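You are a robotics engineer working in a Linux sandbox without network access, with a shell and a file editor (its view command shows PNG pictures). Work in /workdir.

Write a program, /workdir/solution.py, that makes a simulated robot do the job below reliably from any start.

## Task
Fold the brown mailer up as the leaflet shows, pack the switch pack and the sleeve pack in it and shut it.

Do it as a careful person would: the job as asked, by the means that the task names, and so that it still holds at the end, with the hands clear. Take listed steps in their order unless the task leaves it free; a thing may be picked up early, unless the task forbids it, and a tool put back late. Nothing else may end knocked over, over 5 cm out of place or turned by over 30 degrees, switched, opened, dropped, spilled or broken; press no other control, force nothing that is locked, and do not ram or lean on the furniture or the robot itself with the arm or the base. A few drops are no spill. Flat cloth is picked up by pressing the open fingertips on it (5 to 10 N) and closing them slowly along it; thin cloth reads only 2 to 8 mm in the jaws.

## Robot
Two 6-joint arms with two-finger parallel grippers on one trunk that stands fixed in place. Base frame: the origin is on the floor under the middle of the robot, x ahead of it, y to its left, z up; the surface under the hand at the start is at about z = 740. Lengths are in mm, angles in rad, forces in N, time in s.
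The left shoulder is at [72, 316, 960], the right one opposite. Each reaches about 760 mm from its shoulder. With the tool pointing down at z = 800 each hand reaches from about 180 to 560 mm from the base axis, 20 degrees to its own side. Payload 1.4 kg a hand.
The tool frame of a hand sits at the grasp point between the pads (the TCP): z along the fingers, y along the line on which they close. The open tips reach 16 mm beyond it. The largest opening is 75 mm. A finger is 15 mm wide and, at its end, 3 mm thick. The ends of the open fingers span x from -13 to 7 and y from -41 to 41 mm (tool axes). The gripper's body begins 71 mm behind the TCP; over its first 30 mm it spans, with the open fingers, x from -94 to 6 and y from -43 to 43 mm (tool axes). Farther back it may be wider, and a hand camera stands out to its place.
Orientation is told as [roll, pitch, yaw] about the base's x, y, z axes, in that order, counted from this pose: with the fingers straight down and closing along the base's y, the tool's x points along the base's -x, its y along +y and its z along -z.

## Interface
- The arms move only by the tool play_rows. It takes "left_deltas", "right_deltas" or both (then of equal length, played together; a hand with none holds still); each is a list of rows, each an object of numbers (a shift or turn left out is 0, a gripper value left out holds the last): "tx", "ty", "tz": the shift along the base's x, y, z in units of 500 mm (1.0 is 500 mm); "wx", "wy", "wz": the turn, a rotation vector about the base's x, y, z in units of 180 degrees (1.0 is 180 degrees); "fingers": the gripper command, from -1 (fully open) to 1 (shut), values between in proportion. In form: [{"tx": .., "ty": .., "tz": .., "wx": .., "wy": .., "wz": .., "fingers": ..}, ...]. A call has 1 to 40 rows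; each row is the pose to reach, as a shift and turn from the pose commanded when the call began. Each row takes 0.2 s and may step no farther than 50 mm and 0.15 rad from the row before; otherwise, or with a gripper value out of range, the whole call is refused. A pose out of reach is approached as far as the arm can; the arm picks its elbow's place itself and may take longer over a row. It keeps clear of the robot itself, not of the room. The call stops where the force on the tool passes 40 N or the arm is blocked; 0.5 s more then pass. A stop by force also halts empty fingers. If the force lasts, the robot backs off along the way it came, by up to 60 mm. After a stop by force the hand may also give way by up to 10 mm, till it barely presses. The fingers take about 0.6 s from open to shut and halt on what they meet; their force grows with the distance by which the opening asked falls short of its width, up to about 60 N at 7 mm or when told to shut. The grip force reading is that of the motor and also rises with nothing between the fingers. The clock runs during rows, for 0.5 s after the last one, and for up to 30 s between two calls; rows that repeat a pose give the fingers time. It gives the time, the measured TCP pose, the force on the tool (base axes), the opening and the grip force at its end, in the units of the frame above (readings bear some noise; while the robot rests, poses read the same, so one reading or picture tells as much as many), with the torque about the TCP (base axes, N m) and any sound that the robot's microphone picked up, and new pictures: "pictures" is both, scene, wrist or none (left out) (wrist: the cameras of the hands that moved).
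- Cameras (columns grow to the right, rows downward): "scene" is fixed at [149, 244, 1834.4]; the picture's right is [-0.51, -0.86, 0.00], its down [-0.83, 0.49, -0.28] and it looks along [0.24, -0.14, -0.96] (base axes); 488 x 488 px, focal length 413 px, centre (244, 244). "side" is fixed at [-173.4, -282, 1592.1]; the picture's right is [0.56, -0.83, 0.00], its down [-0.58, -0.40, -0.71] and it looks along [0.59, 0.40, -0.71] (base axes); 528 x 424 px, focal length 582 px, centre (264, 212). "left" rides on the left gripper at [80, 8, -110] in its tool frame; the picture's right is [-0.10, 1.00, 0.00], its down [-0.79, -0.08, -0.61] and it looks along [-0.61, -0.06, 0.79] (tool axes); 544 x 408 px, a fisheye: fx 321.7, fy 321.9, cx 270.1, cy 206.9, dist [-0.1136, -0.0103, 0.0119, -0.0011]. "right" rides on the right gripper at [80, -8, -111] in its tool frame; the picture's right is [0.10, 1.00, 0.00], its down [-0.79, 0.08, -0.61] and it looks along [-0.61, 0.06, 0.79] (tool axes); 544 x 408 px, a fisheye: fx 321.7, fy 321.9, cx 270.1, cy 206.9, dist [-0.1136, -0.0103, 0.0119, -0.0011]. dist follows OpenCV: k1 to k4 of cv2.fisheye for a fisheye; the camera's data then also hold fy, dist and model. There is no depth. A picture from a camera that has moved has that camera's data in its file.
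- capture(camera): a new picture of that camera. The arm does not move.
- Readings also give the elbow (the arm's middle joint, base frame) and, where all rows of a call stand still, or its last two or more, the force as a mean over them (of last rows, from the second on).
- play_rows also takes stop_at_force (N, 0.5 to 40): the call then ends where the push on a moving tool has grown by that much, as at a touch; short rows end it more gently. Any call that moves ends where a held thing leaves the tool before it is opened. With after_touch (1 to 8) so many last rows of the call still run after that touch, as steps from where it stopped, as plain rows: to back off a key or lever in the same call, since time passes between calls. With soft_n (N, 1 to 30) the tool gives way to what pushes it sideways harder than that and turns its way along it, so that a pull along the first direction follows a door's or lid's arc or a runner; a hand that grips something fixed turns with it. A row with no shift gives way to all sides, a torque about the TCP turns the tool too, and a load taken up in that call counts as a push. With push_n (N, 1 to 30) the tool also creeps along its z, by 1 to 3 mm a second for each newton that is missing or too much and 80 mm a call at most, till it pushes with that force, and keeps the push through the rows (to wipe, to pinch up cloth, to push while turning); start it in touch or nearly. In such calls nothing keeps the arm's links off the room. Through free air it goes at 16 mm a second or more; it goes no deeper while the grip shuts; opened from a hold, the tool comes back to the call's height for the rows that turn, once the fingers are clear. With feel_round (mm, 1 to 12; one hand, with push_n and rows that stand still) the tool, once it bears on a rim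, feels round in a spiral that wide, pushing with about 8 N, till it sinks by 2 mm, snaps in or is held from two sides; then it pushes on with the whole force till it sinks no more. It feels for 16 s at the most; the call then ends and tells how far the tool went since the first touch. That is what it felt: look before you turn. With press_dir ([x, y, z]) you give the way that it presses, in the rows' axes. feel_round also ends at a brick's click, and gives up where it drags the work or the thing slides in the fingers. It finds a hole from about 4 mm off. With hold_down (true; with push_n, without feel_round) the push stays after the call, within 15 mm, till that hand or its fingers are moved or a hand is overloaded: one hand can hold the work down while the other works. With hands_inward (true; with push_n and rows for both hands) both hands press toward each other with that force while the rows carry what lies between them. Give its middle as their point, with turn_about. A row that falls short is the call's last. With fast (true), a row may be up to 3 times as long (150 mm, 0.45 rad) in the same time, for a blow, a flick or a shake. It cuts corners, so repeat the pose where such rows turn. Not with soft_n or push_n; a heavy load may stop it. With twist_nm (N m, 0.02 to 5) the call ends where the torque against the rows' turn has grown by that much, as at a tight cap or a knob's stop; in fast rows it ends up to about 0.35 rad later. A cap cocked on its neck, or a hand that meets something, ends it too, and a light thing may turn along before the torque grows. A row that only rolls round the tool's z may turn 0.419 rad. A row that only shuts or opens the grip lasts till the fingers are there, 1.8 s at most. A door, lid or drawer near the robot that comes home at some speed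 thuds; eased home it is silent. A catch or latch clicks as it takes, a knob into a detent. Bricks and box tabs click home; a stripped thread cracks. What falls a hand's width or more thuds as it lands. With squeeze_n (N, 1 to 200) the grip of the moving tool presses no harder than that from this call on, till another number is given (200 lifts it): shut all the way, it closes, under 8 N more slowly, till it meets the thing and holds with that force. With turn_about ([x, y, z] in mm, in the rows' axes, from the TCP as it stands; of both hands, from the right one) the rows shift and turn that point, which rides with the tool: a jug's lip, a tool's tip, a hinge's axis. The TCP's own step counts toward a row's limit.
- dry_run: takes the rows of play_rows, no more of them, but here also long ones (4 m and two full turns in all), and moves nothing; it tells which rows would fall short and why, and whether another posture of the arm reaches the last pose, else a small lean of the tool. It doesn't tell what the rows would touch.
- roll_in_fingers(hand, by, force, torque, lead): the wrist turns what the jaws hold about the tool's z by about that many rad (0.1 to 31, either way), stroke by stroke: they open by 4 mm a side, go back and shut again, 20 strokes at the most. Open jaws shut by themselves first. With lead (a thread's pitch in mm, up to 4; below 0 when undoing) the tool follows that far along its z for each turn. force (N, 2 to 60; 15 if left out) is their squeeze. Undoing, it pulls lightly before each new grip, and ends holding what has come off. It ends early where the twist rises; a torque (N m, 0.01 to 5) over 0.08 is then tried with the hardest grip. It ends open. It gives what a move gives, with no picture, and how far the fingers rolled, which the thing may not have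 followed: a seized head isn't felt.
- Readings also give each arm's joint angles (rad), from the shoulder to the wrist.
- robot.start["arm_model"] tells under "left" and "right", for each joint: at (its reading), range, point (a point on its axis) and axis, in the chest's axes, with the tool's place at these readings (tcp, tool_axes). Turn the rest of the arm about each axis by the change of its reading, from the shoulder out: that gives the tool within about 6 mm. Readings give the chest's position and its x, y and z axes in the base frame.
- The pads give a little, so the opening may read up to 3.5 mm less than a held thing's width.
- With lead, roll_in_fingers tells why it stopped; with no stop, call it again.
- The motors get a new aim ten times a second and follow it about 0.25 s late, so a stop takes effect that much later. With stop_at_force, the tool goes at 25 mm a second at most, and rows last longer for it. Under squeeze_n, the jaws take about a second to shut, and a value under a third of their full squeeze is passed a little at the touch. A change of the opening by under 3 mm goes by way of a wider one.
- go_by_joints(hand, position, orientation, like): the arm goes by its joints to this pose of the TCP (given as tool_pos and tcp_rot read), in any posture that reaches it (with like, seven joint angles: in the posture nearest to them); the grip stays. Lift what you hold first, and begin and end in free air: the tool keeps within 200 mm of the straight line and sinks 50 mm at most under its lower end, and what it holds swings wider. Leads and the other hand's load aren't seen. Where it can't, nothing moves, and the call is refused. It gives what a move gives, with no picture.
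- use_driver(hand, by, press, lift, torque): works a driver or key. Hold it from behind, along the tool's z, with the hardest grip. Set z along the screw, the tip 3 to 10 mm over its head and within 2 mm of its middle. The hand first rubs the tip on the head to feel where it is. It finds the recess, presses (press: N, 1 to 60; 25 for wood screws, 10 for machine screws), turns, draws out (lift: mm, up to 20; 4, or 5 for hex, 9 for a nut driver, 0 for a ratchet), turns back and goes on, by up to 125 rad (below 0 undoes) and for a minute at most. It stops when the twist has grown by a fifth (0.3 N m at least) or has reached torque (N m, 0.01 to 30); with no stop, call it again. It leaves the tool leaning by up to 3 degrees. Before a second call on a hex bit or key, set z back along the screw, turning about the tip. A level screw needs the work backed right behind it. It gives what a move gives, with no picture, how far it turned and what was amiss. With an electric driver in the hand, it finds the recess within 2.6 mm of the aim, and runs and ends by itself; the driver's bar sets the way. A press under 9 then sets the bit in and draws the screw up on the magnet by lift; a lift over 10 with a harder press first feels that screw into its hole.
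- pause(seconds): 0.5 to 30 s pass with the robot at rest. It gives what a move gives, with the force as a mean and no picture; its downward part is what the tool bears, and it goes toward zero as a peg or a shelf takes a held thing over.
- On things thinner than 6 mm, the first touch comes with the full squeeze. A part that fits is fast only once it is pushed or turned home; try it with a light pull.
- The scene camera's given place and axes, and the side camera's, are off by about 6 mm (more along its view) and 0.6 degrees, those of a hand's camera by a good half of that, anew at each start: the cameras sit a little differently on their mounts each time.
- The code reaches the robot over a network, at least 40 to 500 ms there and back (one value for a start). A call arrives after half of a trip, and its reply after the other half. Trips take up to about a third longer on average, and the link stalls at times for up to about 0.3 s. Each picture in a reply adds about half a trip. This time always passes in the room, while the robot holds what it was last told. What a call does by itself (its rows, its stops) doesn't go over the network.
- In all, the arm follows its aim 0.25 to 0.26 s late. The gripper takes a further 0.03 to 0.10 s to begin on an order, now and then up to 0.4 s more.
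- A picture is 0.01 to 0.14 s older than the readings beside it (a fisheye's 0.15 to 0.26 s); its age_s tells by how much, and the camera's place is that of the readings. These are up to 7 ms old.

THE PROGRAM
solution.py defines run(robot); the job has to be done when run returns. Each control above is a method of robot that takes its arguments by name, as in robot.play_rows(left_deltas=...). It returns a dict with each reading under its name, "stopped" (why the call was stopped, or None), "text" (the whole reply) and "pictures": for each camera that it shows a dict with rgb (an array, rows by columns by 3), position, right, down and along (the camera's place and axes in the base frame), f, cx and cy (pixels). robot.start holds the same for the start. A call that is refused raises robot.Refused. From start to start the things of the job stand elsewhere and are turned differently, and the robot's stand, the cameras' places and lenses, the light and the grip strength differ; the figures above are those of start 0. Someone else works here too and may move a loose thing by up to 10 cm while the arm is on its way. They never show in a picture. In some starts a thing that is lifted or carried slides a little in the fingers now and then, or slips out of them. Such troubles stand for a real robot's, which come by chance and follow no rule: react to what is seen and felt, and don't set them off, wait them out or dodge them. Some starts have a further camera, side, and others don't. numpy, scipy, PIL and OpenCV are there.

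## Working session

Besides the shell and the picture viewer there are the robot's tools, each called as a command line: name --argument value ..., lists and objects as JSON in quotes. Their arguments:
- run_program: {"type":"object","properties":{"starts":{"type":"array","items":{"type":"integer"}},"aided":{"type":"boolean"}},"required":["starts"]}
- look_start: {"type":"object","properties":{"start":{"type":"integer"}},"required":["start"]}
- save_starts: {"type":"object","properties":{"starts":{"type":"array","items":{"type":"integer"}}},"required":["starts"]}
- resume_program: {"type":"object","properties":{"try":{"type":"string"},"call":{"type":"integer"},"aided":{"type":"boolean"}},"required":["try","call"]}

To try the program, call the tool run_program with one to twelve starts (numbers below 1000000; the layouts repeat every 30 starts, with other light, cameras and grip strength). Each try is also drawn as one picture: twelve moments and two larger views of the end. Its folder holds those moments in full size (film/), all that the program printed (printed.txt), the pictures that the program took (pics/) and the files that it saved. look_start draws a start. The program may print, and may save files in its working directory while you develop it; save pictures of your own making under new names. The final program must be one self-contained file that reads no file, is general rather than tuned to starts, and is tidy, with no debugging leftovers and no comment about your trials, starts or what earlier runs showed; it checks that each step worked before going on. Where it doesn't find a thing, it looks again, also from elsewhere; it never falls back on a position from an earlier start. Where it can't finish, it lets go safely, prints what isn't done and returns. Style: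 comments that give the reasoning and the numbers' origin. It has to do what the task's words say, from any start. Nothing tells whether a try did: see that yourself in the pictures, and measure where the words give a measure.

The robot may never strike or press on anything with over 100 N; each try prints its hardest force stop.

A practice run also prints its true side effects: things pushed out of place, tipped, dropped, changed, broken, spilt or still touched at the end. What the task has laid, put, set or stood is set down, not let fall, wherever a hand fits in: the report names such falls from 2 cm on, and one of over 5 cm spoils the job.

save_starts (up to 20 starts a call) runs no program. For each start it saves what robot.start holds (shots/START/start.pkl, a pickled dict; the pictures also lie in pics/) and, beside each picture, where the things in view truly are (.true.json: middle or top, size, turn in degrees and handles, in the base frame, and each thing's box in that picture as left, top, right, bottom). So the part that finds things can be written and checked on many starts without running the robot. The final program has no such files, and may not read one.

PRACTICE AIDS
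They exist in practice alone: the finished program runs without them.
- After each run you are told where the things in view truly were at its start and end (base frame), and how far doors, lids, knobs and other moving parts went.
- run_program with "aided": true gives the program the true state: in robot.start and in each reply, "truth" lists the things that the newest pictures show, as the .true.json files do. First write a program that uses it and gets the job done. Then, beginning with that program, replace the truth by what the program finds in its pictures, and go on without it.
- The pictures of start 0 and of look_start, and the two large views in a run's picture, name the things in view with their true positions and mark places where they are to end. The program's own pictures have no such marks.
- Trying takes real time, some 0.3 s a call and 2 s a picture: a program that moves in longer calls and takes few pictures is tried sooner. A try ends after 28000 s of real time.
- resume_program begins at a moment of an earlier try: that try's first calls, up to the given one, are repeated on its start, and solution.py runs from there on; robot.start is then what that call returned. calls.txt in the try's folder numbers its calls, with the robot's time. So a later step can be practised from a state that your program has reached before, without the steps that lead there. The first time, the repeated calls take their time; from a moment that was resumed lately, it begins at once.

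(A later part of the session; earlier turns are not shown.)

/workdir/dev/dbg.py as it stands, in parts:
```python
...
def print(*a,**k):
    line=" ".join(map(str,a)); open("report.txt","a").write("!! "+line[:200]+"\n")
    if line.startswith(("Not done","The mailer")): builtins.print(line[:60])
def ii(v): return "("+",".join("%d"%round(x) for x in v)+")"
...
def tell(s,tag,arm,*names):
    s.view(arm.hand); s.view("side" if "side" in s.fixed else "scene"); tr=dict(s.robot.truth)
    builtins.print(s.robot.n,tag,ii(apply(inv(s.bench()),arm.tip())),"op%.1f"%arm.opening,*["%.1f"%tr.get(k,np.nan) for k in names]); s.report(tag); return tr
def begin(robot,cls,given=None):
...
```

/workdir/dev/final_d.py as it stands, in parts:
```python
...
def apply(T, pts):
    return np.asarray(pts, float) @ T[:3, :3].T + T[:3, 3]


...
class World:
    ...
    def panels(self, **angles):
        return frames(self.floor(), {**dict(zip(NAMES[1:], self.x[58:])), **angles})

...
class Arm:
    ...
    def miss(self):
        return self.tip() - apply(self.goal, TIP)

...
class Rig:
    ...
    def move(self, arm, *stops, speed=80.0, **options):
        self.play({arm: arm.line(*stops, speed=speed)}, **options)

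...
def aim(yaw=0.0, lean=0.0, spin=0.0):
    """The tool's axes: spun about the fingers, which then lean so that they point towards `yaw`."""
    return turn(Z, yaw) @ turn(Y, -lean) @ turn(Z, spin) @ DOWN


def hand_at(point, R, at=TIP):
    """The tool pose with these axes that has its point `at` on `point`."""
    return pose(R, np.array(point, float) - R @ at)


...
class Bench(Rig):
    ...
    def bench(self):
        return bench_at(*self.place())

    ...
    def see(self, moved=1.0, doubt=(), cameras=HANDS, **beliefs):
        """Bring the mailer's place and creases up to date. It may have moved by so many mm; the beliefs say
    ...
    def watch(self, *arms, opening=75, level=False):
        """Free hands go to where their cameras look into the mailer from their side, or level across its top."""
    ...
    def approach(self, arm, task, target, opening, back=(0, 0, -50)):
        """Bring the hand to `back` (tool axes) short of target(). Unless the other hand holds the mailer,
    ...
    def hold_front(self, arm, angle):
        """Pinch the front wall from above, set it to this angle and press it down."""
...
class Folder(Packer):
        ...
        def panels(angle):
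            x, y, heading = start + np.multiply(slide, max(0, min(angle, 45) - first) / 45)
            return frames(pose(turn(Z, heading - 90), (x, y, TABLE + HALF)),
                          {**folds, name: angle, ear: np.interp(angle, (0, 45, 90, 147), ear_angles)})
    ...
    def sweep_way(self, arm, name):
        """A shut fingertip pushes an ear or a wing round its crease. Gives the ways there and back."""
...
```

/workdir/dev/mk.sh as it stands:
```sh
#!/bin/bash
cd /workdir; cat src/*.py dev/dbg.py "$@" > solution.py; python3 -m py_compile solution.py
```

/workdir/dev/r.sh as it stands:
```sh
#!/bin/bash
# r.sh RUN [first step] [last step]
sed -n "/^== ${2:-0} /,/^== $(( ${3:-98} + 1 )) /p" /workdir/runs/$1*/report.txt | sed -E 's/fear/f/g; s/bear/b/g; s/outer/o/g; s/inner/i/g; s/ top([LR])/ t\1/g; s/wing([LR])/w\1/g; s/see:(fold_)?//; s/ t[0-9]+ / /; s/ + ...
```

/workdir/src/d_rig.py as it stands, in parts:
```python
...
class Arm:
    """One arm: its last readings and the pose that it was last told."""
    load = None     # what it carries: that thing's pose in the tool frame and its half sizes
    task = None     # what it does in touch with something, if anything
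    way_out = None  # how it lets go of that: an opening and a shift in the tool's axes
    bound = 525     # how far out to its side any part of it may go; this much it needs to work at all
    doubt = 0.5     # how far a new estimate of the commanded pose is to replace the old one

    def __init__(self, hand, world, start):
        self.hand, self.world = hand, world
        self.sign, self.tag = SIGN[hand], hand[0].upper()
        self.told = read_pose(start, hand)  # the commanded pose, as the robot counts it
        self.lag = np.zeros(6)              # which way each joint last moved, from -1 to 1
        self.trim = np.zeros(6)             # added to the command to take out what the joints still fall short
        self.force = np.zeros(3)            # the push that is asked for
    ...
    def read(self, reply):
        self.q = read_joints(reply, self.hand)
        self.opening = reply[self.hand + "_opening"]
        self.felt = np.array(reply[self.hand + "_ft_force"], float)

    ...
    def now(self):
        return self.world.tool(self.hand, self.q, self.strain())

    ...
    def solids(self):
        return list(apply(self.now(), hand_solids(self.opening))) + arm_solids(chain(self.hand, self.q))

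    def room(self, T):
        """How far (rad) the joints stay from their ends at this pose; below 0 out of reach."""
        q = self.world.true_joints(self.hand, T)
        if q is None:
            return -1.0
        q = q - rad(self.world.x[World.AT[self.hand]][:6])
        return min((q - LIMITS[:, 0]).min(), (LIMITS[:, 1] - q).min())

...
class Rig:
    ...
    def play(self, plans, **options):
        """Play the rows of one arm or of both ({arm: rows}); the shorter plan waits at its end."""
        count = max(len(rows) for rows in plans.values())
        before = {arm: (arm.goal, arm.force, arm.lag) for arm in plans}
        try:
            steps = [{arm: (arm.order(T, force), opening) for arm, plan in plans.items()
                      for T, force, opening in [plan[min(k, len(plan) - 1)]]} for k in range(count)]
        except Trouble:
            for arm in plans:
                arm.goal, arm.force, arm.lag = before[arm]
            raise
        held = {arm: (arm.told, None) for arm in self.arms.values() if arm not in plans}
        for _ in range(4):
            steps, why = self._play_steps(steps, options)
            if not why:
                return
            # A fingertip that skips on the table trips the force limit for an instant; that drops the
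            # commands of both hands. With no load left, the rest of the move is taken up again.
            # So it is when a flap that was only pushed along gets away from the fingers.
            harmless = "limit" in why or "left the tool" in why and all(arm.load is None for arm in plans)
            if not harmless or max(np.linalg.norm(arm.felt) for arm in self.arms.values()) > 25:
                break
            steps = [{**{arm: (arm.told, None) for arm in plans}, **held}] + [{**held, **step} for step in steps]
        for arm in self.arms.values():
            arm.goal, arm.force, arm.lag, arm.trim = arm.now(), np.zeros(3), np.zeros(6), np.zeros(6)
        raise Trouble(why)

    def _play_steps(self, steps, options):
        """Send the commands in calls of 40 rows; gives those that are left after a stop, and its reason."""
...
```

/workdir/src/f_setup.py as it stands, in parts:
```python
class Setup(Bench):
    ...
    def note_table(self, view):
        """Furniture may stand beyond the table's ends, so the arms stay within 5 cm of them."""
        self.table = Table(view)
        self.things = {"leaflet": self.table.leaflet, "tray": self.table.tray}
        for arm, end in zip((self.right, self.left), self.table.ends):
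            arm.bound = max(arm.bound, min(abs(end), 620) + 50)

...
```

```bash
cd /workdir; python3 - <<'E'
def sub(p,a,b):
    s=open(p).read(); assert s.count(a)==1,(p,a,s.count(a)); open(p,'w').write(s.replace(a,b))
sub('src/d_rig.py','''    doubt = 0.5     # how far''','''    utmost = 670    # and how far at the most, however wide the table looks
    doubt = 0.5     # how far''')
sub('src/d_rig.py','''    def room(self, T):''','''    def keep_in(self):
        """It was blocked. If that may have been by furniture at its side, it stays 3 cm short of it from now on."""
        out = (self.sign * np.array(self.solids())[..., 1]).max()
        if out > Arm.bound:
            self.bound = self.utmost = max(Arm.bound, out - 30)

    def room(self, T):''')
sub('src/d_rig.py','''            arm.goal, arm.force, arm.lag, arm.trim = arm.now(), np.zeros(3), np.zeros(6), np.zeros(6)
''','''            arm.goal, arm.force, arm.lag, arm.trim = arm.now(), np.zeros(3), np.zeros(6), np.zeros(6)
            if arm in plans and "blocked" in why:
                arm.keep_in()
''')
sub('src/f_setup.py','min(abs(end), 620) + 50)','min(abs(end) + 50, arm.utmost))')
E
cat dev/p.py; grep -n pause runs/123_start196/calls.txt; ls runs/123_start196/pics | grep png | tail -62 | tr '\n' ' '; sed -n 225,300p runs/123_start196/calls.txt | awk '{printf "%s:%s ",$1,substr($4,1,2)}'
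```

```text
"""p.py RUN cols scale name... -> dev/a.png from the run's own pics"""
import sys,cv2,numpy as np
run,cols,sc=sys.argv[1],int(sys.argv[2]),float(sys.argv[3]); ims=[]
for n in sys.argv[4:]:
    im=cv2.imread('/workdir/runs/%s/pics/%s.png'%(run,n))
    if 'scene' in n: im=cv2.resize(im[170:335,140:360],(544,408),interpolation=cv2.INTER_CUBIC)
    im=cv2.resize(im,(int(544*sc),int(408*sc)),interpolation=cv2.INTER_AREA); cv2.putText(im,n,(3,12),0,0.45,(255,255,255),1,cv2.LINE_AA); ims.append(im)
h,w=ims[0].shape[:2]; S=np.zeros((h*-(-len(ims)//cols),w*cols,3),np.uint8)
for k,i in enumerate(ims): S[k//cols*h:k//cols*h+h,k%cols*w:k%cols*w+w]=i
cv2.imwrite('/workdir/dev/a.png',S)
63:63 105.5 s pause
127:127 279.4 s pause
167:167 407.4 s pause
185:185 460.5 s pause
195:195 493.3 s pause
217:217 554.9 s pause
239:239 618.1 s pause
249:249 650.6 s pause
173_scene.png 174_left.png 175_right.png 176_scene.png 178_scene.png 180_left.png 181_right.png 193_scene.png 194_left.png 195_right.png 196_scene.png 200_scene.png 204_left.png 211_left.png 212_scene.png 215_left.png 222_left.png 223_scene.png 227_scene.png 229_scene.png 230_left.png 231_right.png 234_scene.png 238_right.png 245_right.png 248_scene.png 249_left.png 250_right.png 251_scene.png 254_scene.png 258_right.png 268_right.png 269_scene.png 272_right.png 278_right.png 279_scene.png 283_scene.png 285_scene.png 286_left.png 287_right.png 290_scene.png 294_right.png 296_right.png 299_right.png 308_scene.png 309_left.png 310_right.png 311_scene.png 314_scene.png 318_right.png 326_scene.png 327_left.png 328_right.png 329_scene.png 332_scene.png 336_right.png 344_scene.png 345_left.png 346_right.png 347_scene.png 350_scene.png 354_right.png 225:ca 226:ca 227:pl 228:pl 229:ca 230:pl 231:pl 232:pl 233:ca 234:pl 235:pl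 236:pl 237:pl 238:pl 239:pa 240:pl 241:pl 242:ca 243:ca 244:pl 245:pl 246:ca 247:pl 248:pl 249:pa 250:pl 251:pl 252:ca 253:ca 254:pl 255:pl 256:pl 257:ca 258:pl 259:ca 260:ca 261:ca 262:pl 263:pl 264:ca 265:pl 266:pl 267:pl 268:ca 269:pl 270:ca 271:pl 272:pl 273:ca 274:pl 275:pl 276:pl 277:pl 278:pl 279:pl 280:pl 281:ca 282:ca 283:ca 284:ca 285:pl 286:pl 287:ca 288:pl 289:pl 290:pl 291:ca 292:pl 293:pl 294:pl 295:pl 296:pl 297:pl 298:pl 299:ca 300:ca 
```

```bash
cd /workdir; python3 dev/p.py 123_start196 3 0.9 238_right 245_right 249_left 258_right 268_right 272_right 278_right 286_left 287_right
```

```text
(no output)
```

View /workdir/dev/a.png

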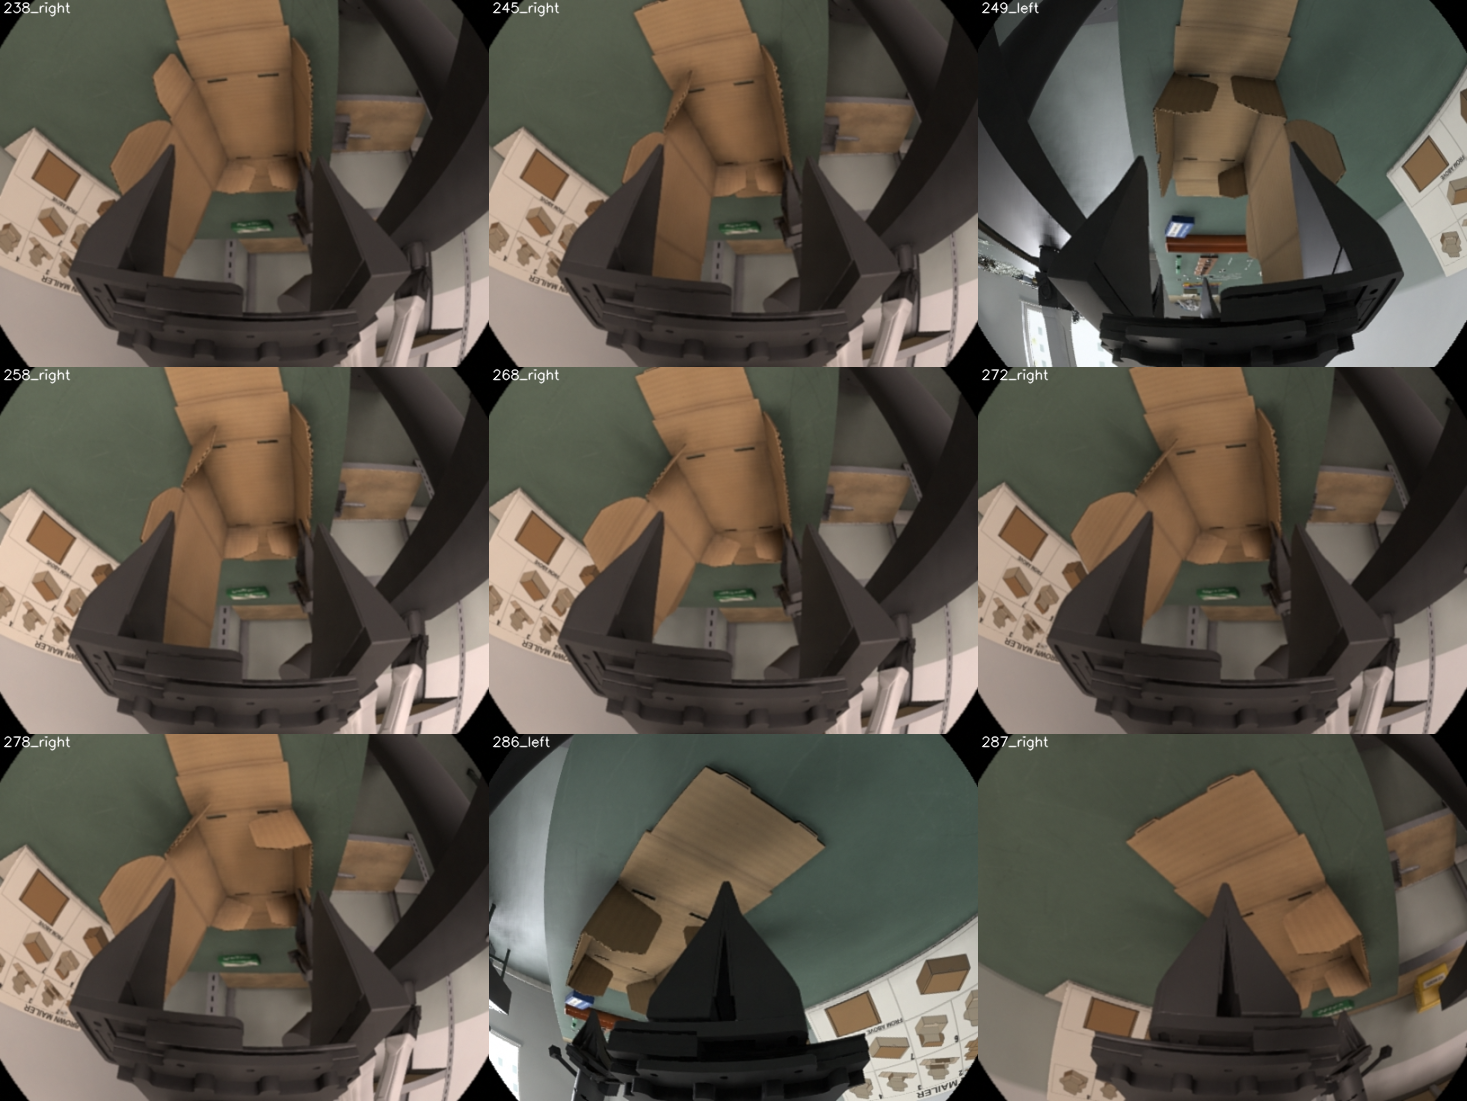

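```bash
cd /workdir; grep -n "^ck" runs/121_start179/report.txt | sed -n 9,11p; for d in runs/121_*; do bash dev/r.sh ${d:5} 10 10 | grep "top R"; done; for d in runs/121_*; do bash dev/r.sh ${d:5} 8 8 | grep "top L"; done; grep -n "ear" src/b_model.py; grep -n "^TIP" src/*.py; sed -n '/^def hand_solids/,/^def /p;/^def aim/,/^def hand_at/p' src/*.py
cat > dev/x2.py <<'E'
def run(robot):
    s,_=begin(robot,Folder); w=s.world; arm=s.right; ear="bearR"
    s.watch(arm); s.hold_front(s.left,75); s.see(3,cameras=(arm.hand,))
    there,back=s.sweep_way(arm,ear)
    builtins.print(w["back"],w[ear])
    s.approach(arm,ear,lambda: there[0]["to"],0,(0,0,0))
    for p in there:
        s.move(arm,p,speed=70); tr=tell(s,ii(arm.miss()),arm,"bearR","back","wingR"); builtins.print("   ",np.array(tr.get("M",0)))
E
bash dev/mk.sh dev/x2.py
```

```text
41:ck 215 t456
46:ck 228 t487
56:ck 270 t595
250 top R (46,-68,32) m(1,-6,-2) op0.1 411,-4,-0 e(-3,2,1) bR=146
242 top R (45,-67,31) m(0,-5,-2) op0.1 416,3,0 e(4,1,0) bR=146
265 top R (46,-66,33) m(1,-4,-1) op0.0 419,-1,1 e(4,-6,-1) bR=146
236 top R (46,-66,34) m(2,-5,1) op0.0 405,0,-1 e(-14,0,0) bR=147
241 top R (46,-68,31) m(1,-6,-2) op0.1 415,1,-1 e(6,-1,-1) bR=145
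232 top R (46,-67,33) m(1,-5,0) op0.0 411,-8,-2 e(4,3,-0) back=71 bR=146
236 top R (45,-67,31) m(0,-5,-2) op0.0 414,1,1 e(0,2,0) bR=145
222 top R (47,-67,30) m(2,-5,-3) op0.0 409,2,-1 e(-5,-1,1) bR=150
227 top R (47,-66,31) m(3,-4,-3) op0.0 393,-6,-2 e(1,-2,-1) back=73 bR=150
206 top R (46,-67,33) m(2,-6,0) op0.2 414,-0,-0 e(-3,-4,-0) bR=144
228 top R (48,-67,34) m(3,-6,0) op0.0 416,-0,1 e(-4,-1,-0) bR=148
241 top R (48,-68,32) m(3,-7,-1) op0.1 410,0,0 e(-9,-3,-4) back=84 bR=117
265 top R (46,-64,33) m(1,-2,0) op0.0 412,4,3 e(-4,7,1) back=67 bR=145
219 top L (47,65,34) m(2,4,1) op0.0 407,-3,-0 e(-5,3,1) back=71 bL=147
211 top L (47,65,32) m(2,4,-1) op0.0 413,3,-0 e(3,1,-0) back=72 bL=151
234 top L (46,65,32) m(1,4,-1) op0.0 416,0,1 e(3,-5,-1) back=72 bL=146
205 top L (46,65,34) m(2,4,0) op0.0 404,4,0 e(-15,1,0) back=74 bL=151
210 top L (48,65,33) m(3,3,0) op0.0 410,2,-1 e(3,0,-1) back=71 bL=147
201 top L (46,64,34) m(1,3,1) op0.0 410,-7,-2 e(3,4,0) bL=149
205 top L (47,65,34) m(3,4,1) op0.0 412,2,1 e(-1,4,0) back=71 bL=149
191 top L (45,66,34) m(0,5,0) op0.0 407,4,-1 e(-6,1,1) back=72 bL=144
189 top L (47,65,33) m(3,4,0) op0.1 423,17,4 e(1,-2,0) back=70 bL=147
175 top L (48,66,32) m(3,4,-1) op0.0 412,1,-0 e(-4,-4,-0) back=72 bL=152
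197 top L (47,64,34) m(2,3,1) op0.0 414,1,1 e(-6,-1,0) back=73 bL=150
210 top L (47,65,34) m(2,4,1) op0.0 407,-0,1 e(-5,8,1) back=71 bL=148
19:    fear and bear are the front and back ears; a side wall is made of outer, top and inner."""
20:    ear = [(90, 59.7), (138, 59.7), (142.3, 64), (142.3, 100), (117.5, 114), (90, 115.8)]
35:                ("fear", "front", 90, _flip(ear)), ("bear", "back", 90, ear), ("wing", "lid", 82, wing),
src/a_kin.py:126:TIP = np.array([0.0, 0.0, 16.0])                    # the fingers' end in the tool frame
def hand_solids(opening):
    """The hand as convex solids in the tool frame, sized from its description and its pictures:
    five for each finger, then the gripper's body, the wrist, the camera's stalk and the camera."""
    def slab(z, x0, x1, y0, y1):
        return [(x, y, z) for x in (x0, x1) for y in (y0, y1)]
    # Cuts through a finger: z, how far it flares towards -x, and its thickness.
    cuts = ((16, -5, 2.5), (-15, -26, 5.5), (-38, -45, 14), (-55, -70, 21), (-66, -94, 21), (-75, -94, 21))
    out = []
    for s in (1, -1):
        rings = [slab(z, x, 6, s * opening / 2, s * (opening / 2 + t)) for z, x, t in cuts]
        out += [a + b for a, b in zip(rings, rings[1:])]
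    out += [slab(-68, -94, 6, -43, 43) + slab(-101, -94, 6, -43, 43),
            slab(-101, -74, -14, -30, 30) + slab(-200, -74, -14, -30, 30),
            slab(-112, -14, 80, -12, 12) + slab(-126, -14, 80, -12, 12),
            slab(-100, 74, 108, -21, 21) + slab(-138, 74, 108, -21, 21)]
    return np.array(out, float)


# ---- The mailer, measured on the flat blank: u runs along its length to the right, v towards the lid,
# both from the middle of the floor. A crease's angle is 0 when flat and 90 when shut.

HALF = 1.5      # half the card's thickness


def _mirror(points):
def aim(yaw=0.0, lean=0.0, spin=0.0):
    """The tool's axes: spun about the fingers, which then lean so that they point towards `yaw`."""
    return turn(Z, yaw) @ turn(Y, -lean) @ turn(Z, spin) @ DOWN


def hand_at(point, R, at=TIP):
```

resume_program --try "121_start179" --call 228 --aided true

```text
start 179: the program ran to its end; ended at 530 s after 54 calls; force stops 0; side effects: sm box front is still touched; sm box right back ear is still touched; picture: runs/124_start179/film.png
truly, at the start (base frame, mm): brown mailer middle [354.0, 57.0, 741.0], turned -83.0 degrees; switch pack middle [412.0, -296.0, 749.0], turned -151.0 degrees; brown mailer inside top [358.0, 58.0, 743.0], turned -83.0 degrees; sleeve pack middle [442.0, 360.0, 748.0], turned -74.0 degrees; brown mailer right front ear middle [284.0, -68.0, 741.0], turned to -0.0 degrees (shut 90.0, open 0.0); brown mailer front wall middle [268.0, 46.0, 741.0], turned to 0.0 degrees (shut 90.0, open 0.0); brown mailer right outer wall middle [370.0, -66.0, 741.0], turned to -0.0 degrees (shut 90.0, open 0.0); brown mailer right wall top middle [374.0, -99.0, 741.0], turned to 0.0 degrees (shut 90.0,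 open 0.0); brown mailer right inner wall middle [379.0, -132.0, 741.0], turned to 0.0 degrees (shut 90.0, open 0.0); brown mailer right back ear middle [454.0, -46.0, 741.0], turned to 0.0 degrees (shut 90.0, open 0.0); brown mailer left front ear middle [255.0, 160.0, 741.0], turned to -0.0 degrees (shut 90.0, open 0.0); brown mailer back wall middle [441.0, 68.0, 741.0], turned to -0.0 degrees (shut 90.0, open 0.0); brown mailer left outer wall middle [339.0, 180.0, 741.0], turned to -0.0 degrees (shut 90.0, open 0.0); brown mailer left inner wall middle [330.0, 247.0, 741.0], turned to 0.0 degrees (shut 90.0, open 0.0); brown mailer left wall top middle [334.0, 214.0, 741.0], turned to 0.0 degrees (shut 90.0, open 0.0); brown mailer right lid wing middle [539.0, -24.0, 741.0], turned to 0.0 degrees (shut 90.0, open 0.0)
truly, at the end (base frame, mm): brown mailer middle [420.0, 3.0, 742.0], turned -86.0 degrees; switch pack middle [409.0, -373.0, 749.0], turned 179.0 degrees; brown mailer inside top [424.0, 4.0, 743.0], turned -86.0 degrees; sleeve pack middle [451.0, 404.0, 748.0], turned -82.0 degrees; brown mailer right back ear middle [465.0, -72.0, 774.0], turned to 118.1 degrees (shut 90.0, open 0.0); brown mailer left front ear middle [374.0, 89.0, 776.0], turned to 93.7 degrees (shut 90.0, open 0.0); brown mailer front wall middle [356.0, -1.0, 771.0], turned to 74.8 degrees (shut 90.0, open 0.0); brown mailer right outer wall middle [428.0, -120.0, 742.0], turned to 0.4 degrees (shut 90.0, open 0.0); brown mailer right wall top middle [431.0, -154.0, 742.0], turned to -0.1 degrees (shut 90.0, open 0.0); brown mailer right lid wing middle [502.0, -96.0, 857.0], turned to 0.7 degrees (shut 90.0, open 0.0); brown mailer back wall middle [481.0, 7.0, 772.0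], turned to 80.8 degrees (shut 90.0, open 0.0); brown mailer right front ear middle [362.0, -116.0, 769.0], turned to -4.5 degrees (shut 90.0, open 0.0); brown mailer left outer wall middle [412.0, 127.0, 742.0], turned to 0.9 degrees (shut 90.0, open 0.0); brown mailer left back ear middle [450.0, 96.0, 774.0], turned to 88.3 degrees (shut 90.0, open 0.0); brown mailer right inner wall middle [433.0, -187.0, 742.0], turned to 0.1 degrees (shut 90.0, open 0.0); brown mailer lid middle [495.0, 8.0, 856.0], turned to -0.4 degrees (shut 90.0, open 0.0)
truly, parts that move: brown mailer right front ear turns from 90 (shut) to 0 (open) degrees: -0 at the start, -28.6 to 52.6 on the way, -4.5 at the end; brown mailer front wall turns from 90 (shut) to 0 (open) degrees: 0 at the start, 0 to 147.9 on the way, 74.8 at the end; brown mailer right outer wall turns from 90 (shut) to 0 (open) degrees: -0 at the start, -7.7 to 1.4 on the way, 0.4 at the end; brown mailer right wall top turns from 90 (shut) to 0 (open) degrees: 0 at the start, -0.8 to 2.1 on the way, -0.1 at the end; brown mailer right inner wall turns from 90 (shut) to 0 (open) degrees: 0 at the start, -0.2 to 3.7 on the way, 0.1 at the end; brown mailer right back ear turns from 90 (shut) to 0 (open) degrees: 0 at the start, -24.3 to 118.1 on the way, 118.1 at the end; brown mailer left front ear turns from 90 (shut) to 0 (open) degrees: -0 at the start, -24.6 to 156.9 on the way, 93.7 at the end; brown mailer back wall turns from 90 (shut) to 0 (open) degrees: -0 at the start, -0.2 to 146.4 on the way, 80.8 at the end
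72.38790742035417 -10.62375957322897
240 (3,0,1) (115,-164,20) op0.1 -11.0 71.3 0.8
    [414.  -7. 742. -91.   0.]
243 (-1,1,-2) (102,-119,19) op0.1 -11.0 71.3 0.8
    [414.  -7. 742. -91.   0.]
246 (-2,2,-1) (74,-123,20) op0.1 -1.4 79.4 0.8
    [414.  -7. 742. -91.   0.]
249 (-2,1,-2) (65,-125,22) op0.1 4.9 83.4 0.8
    [414.  -7. 742. -91.   0.]
252 (0,0,-2) (58,-126,25) op0.1 10.6 84.4 0.8
    [413.  -7. 743. -91.   1.]
255 (2,-2,-1) (52,-124,28) op0.1 18.0 87.5 0.8
    [413.  -7. 744. -91.   3.]
258 (3,-2,0) (46,-120,33) op0.1 29.4 89.3 0.8
    [413.  -7. 746. -91.   4.]
261 (3,-4,-1) (40,-115,34) op0.1 44.4 89.3 0.7
    [413.  -7. 746. -91.   4.]
264 (2,-4,-1) (35,-107,35) op0.1 62.5 89.3 0.7
    [413.  -7. 746. -91.   4.]
267 (4,-14,-3) (35,-108,34) op0.1 66.2 91.8 1.1
    [415.  -5. 746. -90.   5.]
270 (4,-18,-4) (37,-103,34) op0.1 72.0 91.3 2.0
    [417.  -1. 746. -88.   5.]
273 (5,-23,-5) (40,-99,32) op0.1 73.2 92.2 3.2
    [419.   2. 745. -86.   4.]
276 (2,-9,-3) (40,-76,32) op0.1 102.7 88.6 0.7
    [420.   3. 742. -86.   0.]
279 (2,-7,-1) (47,-68,32) op0.1 117.9 80.9 0.7
    [420.   3. 741. -86.   0.]
282 (3,-6,-1) (48,-68,32) op0.1 118.1 80.8 0.7
    [420.   3. 742. -86.   0.]
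```

```bash
cd /workdir; cat > dev/x2.py <<'E'
def way2(self, arm, name, u, V0, W0, span):
    g, w = arm.sign, self.world
    v, top, behind, early, late = 82, 150, 35, (-85, 50, 90), (-20, 48, 35)
    def at(angle, beyond=0, off=5, push=False):
        turned = np.clip((angle - 20) / 80, 0, 1)
        wall = np.interp(angle,(0,20,*span),(w["back"],W0,W0,69))
        F = w.panels(back=wall, **{name: angle})[name]
        R = self.bench()[:3, :3] @ aim(*(early + turned * np.subtract(late, early)) * (g, 1, g))
        point = apply(F, (-g * (np.interp(angle,span,(u,126)) + beyond), np.interp(angle,span,(V0,v)), -5)) - (off - 5) * F[:3, 2] * (1, 1, 0)
        return dict(to=hand_at(point, R), force=push * 0.8 * F[:3, 2])
    first = w[name]
    pushing = [at(a, push=True) for a in np.linspace(first, top, 12)]
    return [at(first, 46 * (first < 40), behind), at(first, 1, behind), *pushing, dict(pushing[-1], rows=2)]
def run(robot):
    k=int(open("/workdir/dev/count.txt").read()); open("/workdir/dev/count.txt","w").write(str(k+1))
    P=[(130,71,80,(50,110)),(130,72,74,(65,125))][k]
    s,_=begin(robot,Folder); w=s.world; arm=s.right; ear="bearR"
    s.watch(arm); s.hold_front(s.left,75); s.see(3,cameras=(arm.hand,))
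    there=way2(s,arm,ear,*P)
    builtins.print(P)
    s.approach(arm,ear,lambda: there[0]["to"],0,(0,0,0))
    for a,b in ((0,4),(4,6),(6,8),(8,9),(9,10),(10,12),(12,15)):
        s.move(arm,*there[a:b],speed=70); tr=tell(s,ii(arm.miss()),arm,"bearR","back"); builtins.print("   ",ii(tr.get("M",[0])))
E
echo 0 > dev/count.txt; bash dev/mk.sh dev/x2.py
```

```text
(no output)
```

resume_program --try "121_start179" --call 228 --aided true

```text
start 179: the program ran to its end; ended at 522 s after 30 calls; force stops 0; side effects: sm box front is still touched; sm box right back ear is still touched; picture: runs/125_start179/film.png
truly, at the start (base frame, mm): brown mailer middle [354.0, 57.0, 741.0], turned -83.0 degrees; switch pack middle [412.0, -296.0, 749.0], turned -151.0 degrees; brown mailer inside top [358.0, 58.0, 743.0], turned -83.0 degrees; sleeve pack middle [442.0, 360.0, 748.0], turned -74.0 degrees; brown mailer right front ear middle [284.0, -68.0, 741.0], turned to -0.0 degrees (shut 90.0, open 0.0); brown mailer front wall middle [268.0, 46.0, 741.0], turned to 0.0 degrees (shut 90.0, open 0.0); brown mailer right outer wall middle [370.0, -66.0, 741.0], turned to -0.0 degrees (shut 90.0, open 0.0); brown mailer right wall top middle [374.0, -99.0, 741.0], turned to 0.0 degrees (shut 90.0, open 0.0); brown mailer right inner wall middle [379.0, -132.0, 741.0], turned to 0.0 degrees (shut 90.0, open 0.0); brown mailer right back ear middle [454.0, -46.0, 741.0], turned to 0.0 degrees (shut 90.0, open 0.0); brown mailer left front ear middle [255.0, 160.0, 741.0], turned to -0.0 degrees (shut 90.0, open 0.0); brown mailer back wall middle [441.0, 68.0, 741.0], turned to -0.0 degrees (shut 90.0, open 0.0); brown mailer left outer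 wall middle [339.0, 180.0, 741.0], turned to -0.0 degrees (shut 90.0, open 0.0); brown mailer left inner wall middle [330.0, 247.0, 741.0], turned to 0.0 degrees (shut 90.0, open 0.0); brown mailer left wall top middle [334.0, 214.0, 741.0], turned to 0.0 degrees (shut 90.0, open 0.0); brown mailer right lid wing middle [539.0, -24.0, 741.0], turned to 0.0 degrees (shut 90.0, open 0.0)
truly, at the end (base frame, mm): brown mailer middle [414.0, -7.0, 742.0], turned -90.0 degrees; switch pack middle [409.0, -373.0, 749.0], turned 179.0 degrees; brown mailer inside top [418.0, -7.0, 743.0], turned -90.0 degrees; sleeve pack middle [451.0, 404.0, 748.0], turned -82.0 degrees; brown mailer right back ear middle [468.0, -76.0, 774.0], turned to 147.2 degrees (shut 90.0, open 0.0); brown mailer left front ear middle [374.0, 82.0, 776.0], turned to 93.8 degrees (shut 90.0, open 0.0); brown mailer front wall middle [349.0, -6.0, 771.0], turned to 74.5 degrees (shut 90.0, open 0.0); brown mailer back wall middle [481.0, -7.0, 770.0], turned to 68.9 degrees (shut 90.0, open 0.0); brown mailer right outer wall middle [413.0, -131.0, 742.0], turned to 0.1 degrees (shut 90.0, open 0.0); brown mailer right lid wing middle [512.0, -112.0, 850.0], turned to 0.7 degrees (shut 90.0, open 0.0); brown mailer right wall top middle [413.0, -165.0, 742.0], turned to -0.1 degrees (shut 90.0, open 0.0); brown mailer left outer wall middle [414.0, 117.0, 742.0], turned to 0.2 degrees (shut 90.0, open 0.0); brown mailer right front ear middle [347.0, -121.0, 769.0], turned to -4.5 degrees (shut 90.0, open 0.0); brown mailer lid middle [512.0, -7.0, 850.0], turned to -0.4 degrees (shut 90.0, open 0.0); brown mailer left back ear middle [458.0, 84.0, 778.0], turned to 88.3 degrees (shut 90.0, open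 0.0); brown mailer right inner wall middle [413.0, -198.0, 742.0], turned to 0.1 degrees (shut 90.0, open 0.0)
truly, parts that move: brown mailer right front ear turns from 90 (shut) to 0 (open) degrees: -0 at the start, -4.6 to -0 on the way, -4.5 at the end; brown mailer front wall turns from 90 (shut) to 0 (open) degrees: 0 at the start, 0 to 76.6 on the way, 74.5 at the end; brown mailer right outer wall turns from 90 (shut) to 0 (open) degrees: -0 at the start, -0 to 0.1 on the way, 0.1 at the end; brown mailer right wall top turns from 90 (shut) to 0 (open) degrees: 0 at the start, -0.1 to 0 on the way, -0.1 at the end; brown mailer right inner wall turns from 90 (shut) to 0 (open) degrees: 0 at the start, 0 to 0.1 on the way, 0.1 at the end; brown mailer right back ear turns from 90 (shut) to 0 (open) degrees: 0 at the start, -11 to 147.2 on the way, 147.2 at the end; brown mailer left front ear turns from 90 (shut) to 0 (open) degrees: -0 at the start, -0 to 93.8 on the way, 93.8 at the end; brown mailer back wall turns from 90 (shut) to 0 (open) degrees: -0 at the start, -0 to 80.8 on the way, 68.9 at the end
(130, 71, 80, (50, 110))
240 (-1,2,-3) (62,-128,11) op0.0 10.2 78.2
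    (414,-7,742,-90,0)
243 (5,-1,-1) (46,-127,17) op0.0 28.3 80.8
    (414,-7,743,-90,2)
246 (2,-1,-1) (30,-114,22) op0.0 60.5 80.8
    (414,-7,744,-90,2)
249 (-1,-3,-4) (26,-106,25) op0.0 74.1 79.7
    (414,-7,743,-90,2)
252 (-1,-3,-4) (26,-97,29) op0.0 88.3 77.0
    (414,-7,743,-90,1)
255 (0,-3,-2) (35,-78,35) op0.0 117.3 72.6
    (414,-7,742,-90,0)
258 (2,-5,0) (47,-66,32) op0.0 147.2 68.9
    (414,-7,742,-90,0)
```

resume_program --try "121_start179" --call 228 --aided true

```text
start 179: the program ran to its end; ended at 522 s after 30 calls; force stops 0; side effects: sm box front is still touched; sm box right back ear is still touched; picture: runs/126_start179/film.png
truly, at the start (base frame, mm): brown mailer middle [354.0, 57.0, 741.0], turned -83.0 degrees; switch pack middle [412.0, -296.0, 749.0], turned -151.0 degrees; brown mailer inside top [358.0, 58.0, 743.0], turned -83.0 degrees; sleeve pack middle [442.0, 360.0, 748.0], turned -74.0 degrees; brown mailer right front ear middle [284.0, -68.0, 741.0], turned to -0.0 degrees (shut 90.0, open 0.0); brown mailer front wall middle [268.0, 46.0, 741.0], turned to 0.0 degrees (shut 90.0, open 0.0); brown mailer right outer wall middle [370.0, -66.0, 741.0], turned to -0.0 degrees (shut 90.0, open 0.0); brown mailer right wall top middle [374.0, -99.0, 741.0], turned to 0.0 degrees (shut 90.0, open 0.0); brown mailer right inner wall middle [379.0, -132.0, 741.0], turned to 0.0 degrees (shut 90.0, open 0.0); brown mailer right back ear middle [454.0, -46.0, 741.0], turned to 0.0 degrees (shut 90.0, open 0.0); brown mailer left front ear middle [255.0, 160.0, 741.0], turned to -0.0 degrees (shut 90.0, open 0.0); brown mailer back wall middle [441.0, 68.0, 741.0], turned to -0.0 degrees (shut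 90.0, open 0.0); brown mailer left outer wall middle [339.0, 180.0, 741.0], turned to -0.0 degrees (shut 90.0, open 0.0); brown mailer left inner wall middle [330.0, 247.0, 741.0], turned to 0.0 degrees (shut 90.0, open 0.0); brown mailer left wall top middle [334.0, 214.0, 741.0], turned to 0.0 degrees (shut 90.0, open 0.0); brown mailer right lid wing middle [539.0, -24.0, 741.0], turned to 0.0 degrees (shut 90.0, open 0.0)
truly, at the end (base frame, mm): brown mailer middle [414.0, -7.0, 742.0], turned -90.0 degrees; switch pack middle [409.0, -373.0, 749.0], turned 179.0 degrees; brown mailer inside top [418.0, -7.0, 743.0], turned -90.0 degrees; sleeve pack middle [451.0, 404.0, 748.0], turned -82.0 degrees; brown mailer right back ear middle [467.0, -76.0, 774.0], turned to 146.3 degrees (shut 90.0, open 0.0); brown mailer left front ear middle [374.0, 82.0, 776.0], turned to 93.8 degrees (shut 90.0, open 0.0); brown mailer front wall middle [349.0, -6.0, 771.0], turned to 74.6 degrees (shut 90.0, open 0.0); brown mailer right outer wall middle [413.0, -131.0, 742.0], turned to 0.1 degrees (shut 90.0, open 0.0); brown mailer back wall middle [481.0, -7.0, 770.0], turned to 68.9 degrees (shut 90.0, open 0.0); brown mailer right lid wing middle [511.0, -112.0, 850.0], turned to 0.7 degrees (shut 90.0, open 0.0); brown mailer right wall top middle [413.0, -165.0, 742.0], turned to -0.1 degrees (shut 90.0, open 0.0); brown mailer left outer wall middle [414.0, 117.0, 742.0], turned to 0.5 degrees (shut 90.0, open 0.0); brown mailer right front ear middle [347.0, -121.0, 769.0], turned to -4.5 degrees (shut 90.0, open 0.0); brown mailer lid middle [512.0, -7.0, 850.0], turned to -0.4 degrees (shut 90.0, open 0.0); brown mailer left back ear middle [458.0, 84.0, 778.0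], turned to 88.3 degrees (shut 90.0, open 0.0); brown mailer right inner wall middle [412.0, -198.0, 742.0], turned to 0.1 degrees (shut 90.0, open 0.0)
truly, parts that move: brown mailer right front ear turns from 90 (shut) to 0 (open) degrees: -0 at the start, -4.6 to -0 on the way, -4.5 at the end; brown mailer front wall turns from 90 (shut) to 0 (open) degrees: 0 at the start, 0 to 77.8 on the way, 74.6 at the end; brown mailer right outer wall turns from 90 (shut) to 0 (open) degrees: -0 at the start, -0 to 0.1 on the way, 0.1 at the end; brown mailer right wall top turns from 90 (shut) to 0 (open) degrees: 0 at the start, -0.1 to 0 on the way, -0.1 at the end; brown mailer right inner wall turns from 90 (shut) to 0 (open) degrees: 0 at the start, 0 to 0.1 on the way, 0.1 at the end; brown mailer right back ear turns from 90 (shut) to 0 (open) degrees: 0 at the start, -11 to 146.3 on the way, 146.3 at the end; brown mailer left front ear turns from 90 (shut) to 0 (open) degrees: -0 at the start, -0 to 93.8 on the way, 93.8 at the end; brown mailer back wall turns from 90 (shut) to 0 (open) degrees: -0 at the start, -0 to 81.1 on the way, 68.9 at the end
(130, 72, 74, (65, 125))
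240 (-1,2,-2) (62,-129,12) op0.0 10.3 78.5
    (414,-7,742,-90,0)
243 (5,-1,-1) (48,-127,20) op0.0 25.0 81.1
    (413,-7,744,-90,3)
246 (1,-2,-1) (31,-115,24) op0.0 58.5 81.1
    (413,-7,745,-90,3)
249 (-2,-2,-4) (26,-106,26) op0.0 73.6 81.0
    (413,-7,744,-90,3)
252 (-2,-3,-4) (25,-97,29) op0.0 88.0 78.3
    (413,-7,743,-90,2)
255 (0,-3,-2) (34,-78,34) op0.0 117.0 72.3
    (414,-7,742,-90,0)
258 (1,-4,0) (46,-66,32) op0.0 146.3 68.9
    (414,-7,742,-90,0)
```

```bash
cd /workdir; grep -n "def sweep_way" -A75 src/h_fold.py; cat dev/x2.py
```

```text
121:    def sweep_way(self, arm, name):
122-        """A shut fingertip pushes an ear or a wing round its crease. Gives the ways there and back."""
123-        g, w = arm.sign, self.world
124-        # Where it pushes, how far round, and the hand's yaw, lean and spin at first and at last. It comes in well
125-        # behind the card: a nearly stretched arm may be 10 mm off, and a tip that meets the edge sticks there.
126-        u, v, top, behind, early, late = {"bear": (126, 82, 150, 35, (-85, 50, 90), (-20, 48, 35)),
127-                                          "fear": (126, -82, 150, 21, (-55, 32, 60), (-75, 30, 60)),
128-                                          "wing": (118, 162, 158, 26, (-75, 65, 90), (-20, 65, 50))}[name[:4]]
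129-
130-        def at(angle, beyond=0, off=5, push=False):
131-            turned = np.clip((angle - 20) / 80, 0, 1)
132-            # An ear rises as it turns. A tip that rose less would drag the loose back wall upright, so it rises more.
133-            wall = w["back"] + (name[:4] == "bear") * turned * (69 - w["back"])
134-            F = w.panels(back=wall, **{name: angle})[name]
135-            R = self.bench()[:3, :3] @ aim(*(early + turned * np.subtract(late, early)) * (g, 1, g))
136-            force = 0.8 + (name[:4] == "wing") * max(angle - 110, 0) / 25
137-            point = apply(F, (-g * (u + beyond), v, -5)) - (off - 5) * F[:3, 2] * (1, 1, 0)
138-            return dict(to=hand_at(point, R), force=push * force * F[:3, 2])
139-        first = w[name]
140-        pushing = [at(a, push=True) for a in np.linspace(first, top, 12)]
141-        return ([at(first, 46 * (first < 40), behind), at(first, 1, behind), *pushing, dict(pushing[-1], rows=2)],
142-                [at(120), at(95), at(70), at(60, 8, 20)])
143-
144-    def sweep(self, arm, name, wait):
145-        there, back = self.sweep_way(arm, name)
146-        self.approach(arm, name, lambda: there[0]["to"], 0, (0, 0, 0))
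147-        arm.way_out, self.unsure = (0, (0, 0, -50)), (name,)
148-        self.move(arm, *there, speed=70)
149-        self.wait(wait)
150-        self.move(arm, *back, speed=100)
151-        arm.task = None
152-        self.world.expect(**{name: (86, 6)})
153-
154-    def lean_back(self, arm):
155-        """Push the back wall outwards, to where the lid's weight then keeps it."""
156-        g, w = arm.sign, self.world
157-
158-        def at(angle, off):
159-            point = apply(w.panels(back=angle)["back"], (-g * 48, 99, off))
160-            return hand_at(point, self.bench()[:3, :3] @ aim(-g * 30, 51, g * 65))
161-        self.approach(arm, "back wall", lambda: at(88, 12), 0, (0, 0, -15))
162-        self.move(arm, at(88, 5), dict(to=at(71, 4), force=self.along(6, 0, 0)), dict(rows=3), at(88, 12), speed=30)
163-        w.expect(back=(72, 3))
164-
165-    def fold_ear(self, arm, wall, x):
166-        """An ear's lower edge would dig into the side flap if its wall stood upright, so the other hand holds
167-        the front wall at 75 degrees; the lid's weight does that for the back wall."""
168-        w, other, ear = self.world, self.other(arm), wall[0] + "ear" + arm.tag
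169-        self.bring((x, 0, 0), poses_of(arm, self.sweep_way(arm, ear)[0]) + poses_of(other, [self.front_pose(other)]))
170-        self.watch(arm)
171-        self.hold_front(other, 75)
172-        self.see(3, cameras=(arm.hand,))
173-        if wall == "back" and (self.tries or w["back"] > 81):
174-            self.lean_back(arm)
175-        before = self.place()
176-        self.sweep(arm, ear, 0.6 * self.CREEP)
177-        self.watch(arm)
178-        w.loosen(back=4)
179-        self.see(2, (ear,), (arm.hand,))
180-        if w[ear] < 60:
181-            raise Trouble("the ear still stands out")
182-        # With card behind it, a folded ear's angle hardly shows. But a clean sweep shifts the blank by under 4 mm.
183-        if self.tries < 2 and (w[wall] > 81 or np.linalg.norm((self.place() - before)[:2]) > 6):
184-            raise Trouble("the ear has caught on its way round")
185-
186-    # Side walls
187-
188-    def ear_pose(self, arm, angle):
189-        w, ear = self.world, "bear" + arm.tag
190-        fold = w.panels(back=angle)[ear] @ inv(w.panels(back=90, **{ear: 90})[ear])
191-        return fold @ self.put((25, arm.sign * 90, 36), aim(0, 44))
192-
193-    def right_back(self, arm):
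194-        """Pull the back wall upright by its ear: the ear's corner would jam the side wall's fold below 85 degrees."""
195-        w = self.world
196-        self.approach(arm, "back ear", lambda: self.ear_pose(arm, w["back"]), 30, (0, 0, -45))
def way2(self, arm, name, u, V0, W0, span):
    g, w = arm.sign, self.world
    v, top, behind, early, late = 82, 150, 35, (-85, 50, 90), (-20, 48, 35)
    def at(angle, beyond=0, off=5, push=False):
        turned = np.clip((angle - 20) / 80, 0, 1)
        wall = np.interp(angle,(0,20,*span),(w["back"],W0,W0,69))
        F = w.panels(back=wall, **{name: angle})[name]
        R = self.bench()[:3, :3] @ aim(*(early + turned * np.subtract(late, early)) * (g, 1, g))
        point = apply(F, (-g * (np.interp(angle,span,(u,126)) + beyond), np.interp(angle,span,(V0,v)), -5)) - (off - 5) * F[:3, 2] * (1, 1, 0)
        return dict(to=hand_at(point, R), force=push * 0.8 * F[:3, 2])
    first = w[name]
    pushing = [at(a, push=True) for a in np.linspace(first, top, 12)]
    return [at(first, 46 * (first < 40), behind), at(first, 1, behind), *pushing, dict(pushing[-1], rows=2)]
def run(robot):
    k=int(open("/workdir/dev/count.txt").read()); open("/workdir/dev/count.txt","w").write(str(k+1))
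    P=[(130,71,80,(50,110)),(130,72,74,(65,125))][k]
    s,_=begin(robot,Folder); w=s.world; arm=s.right; ear="bearR"
    s.watch(arm); s.hold_front(s.left,75); s.see(3,cameras=(arm.hand,))
    there=way2(s,arm,ear,*P)
    builtins.print(P)
    s.approach(arm,ear,lambda: there[0]["to"],0,(0,0,0))
    for a,b in ((0,4),(4,6),(6,8),(8,9),(9,10),(10,12),(12,15)):
        s.move(arm,*there[a:b],speed=70); tr=tell(s,ii(arm.miss()),arm,"bearR","back"); builtins.print("   ",ii(tr.get("M",[0])))
```

```bash
cd /workdir; wc -l src/*.py; cat dev/mk.sh; cat dev/t.sh; cat dev/r.sh; ls runs | tail -5
```

```text
   171 src/a_kin.py
   111 src/b_model.py
   325 src/c_world.py
   139 src/c_x_things.py
   406 src/d_rig.py
   297 src/e_bench.py
   104 src/f_setup.py
   224 src/g_packs.py
   529 src/h_fold.py
  2306 total
#!/bin/bash
cd /workdir; cat src/*.py dev/dbg.py "$@" > solution.py; python3 -m py_compile solution.py
#!/bin/bash
# troubles of a batch
cd /workdir; for d in runs/$1*/; do grep '^!!\|MOVED\|FAIL' $d/report.txt | grep -v 'heard: click\|The mailer is folded' | sed "s|^|${d:9:-1} |; s/(the readings.*//; s/; the commanded.*//" | cut -c1-170; done
#!/bin/bash
# r.sh RUN [first step] [last step]
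sed -n "/^== ${2:-0} /,/^== $(( ${3:-98} + 1 )) /p" /workdir/runs/$1*/report.txt | sed -E 's/fear/f/g; s/bear/b/g; s/outer/o/g; s/inner/i/g; s/ top([LR])/ t\1/g; s/wing([LR])/w\1/g; s/see:(fold_)?//; s/ t[0-9]+ / /; s/ +\|//' | cut -c1-200
123_start202
123_start203
124_start179
125_start179
126_start179
```

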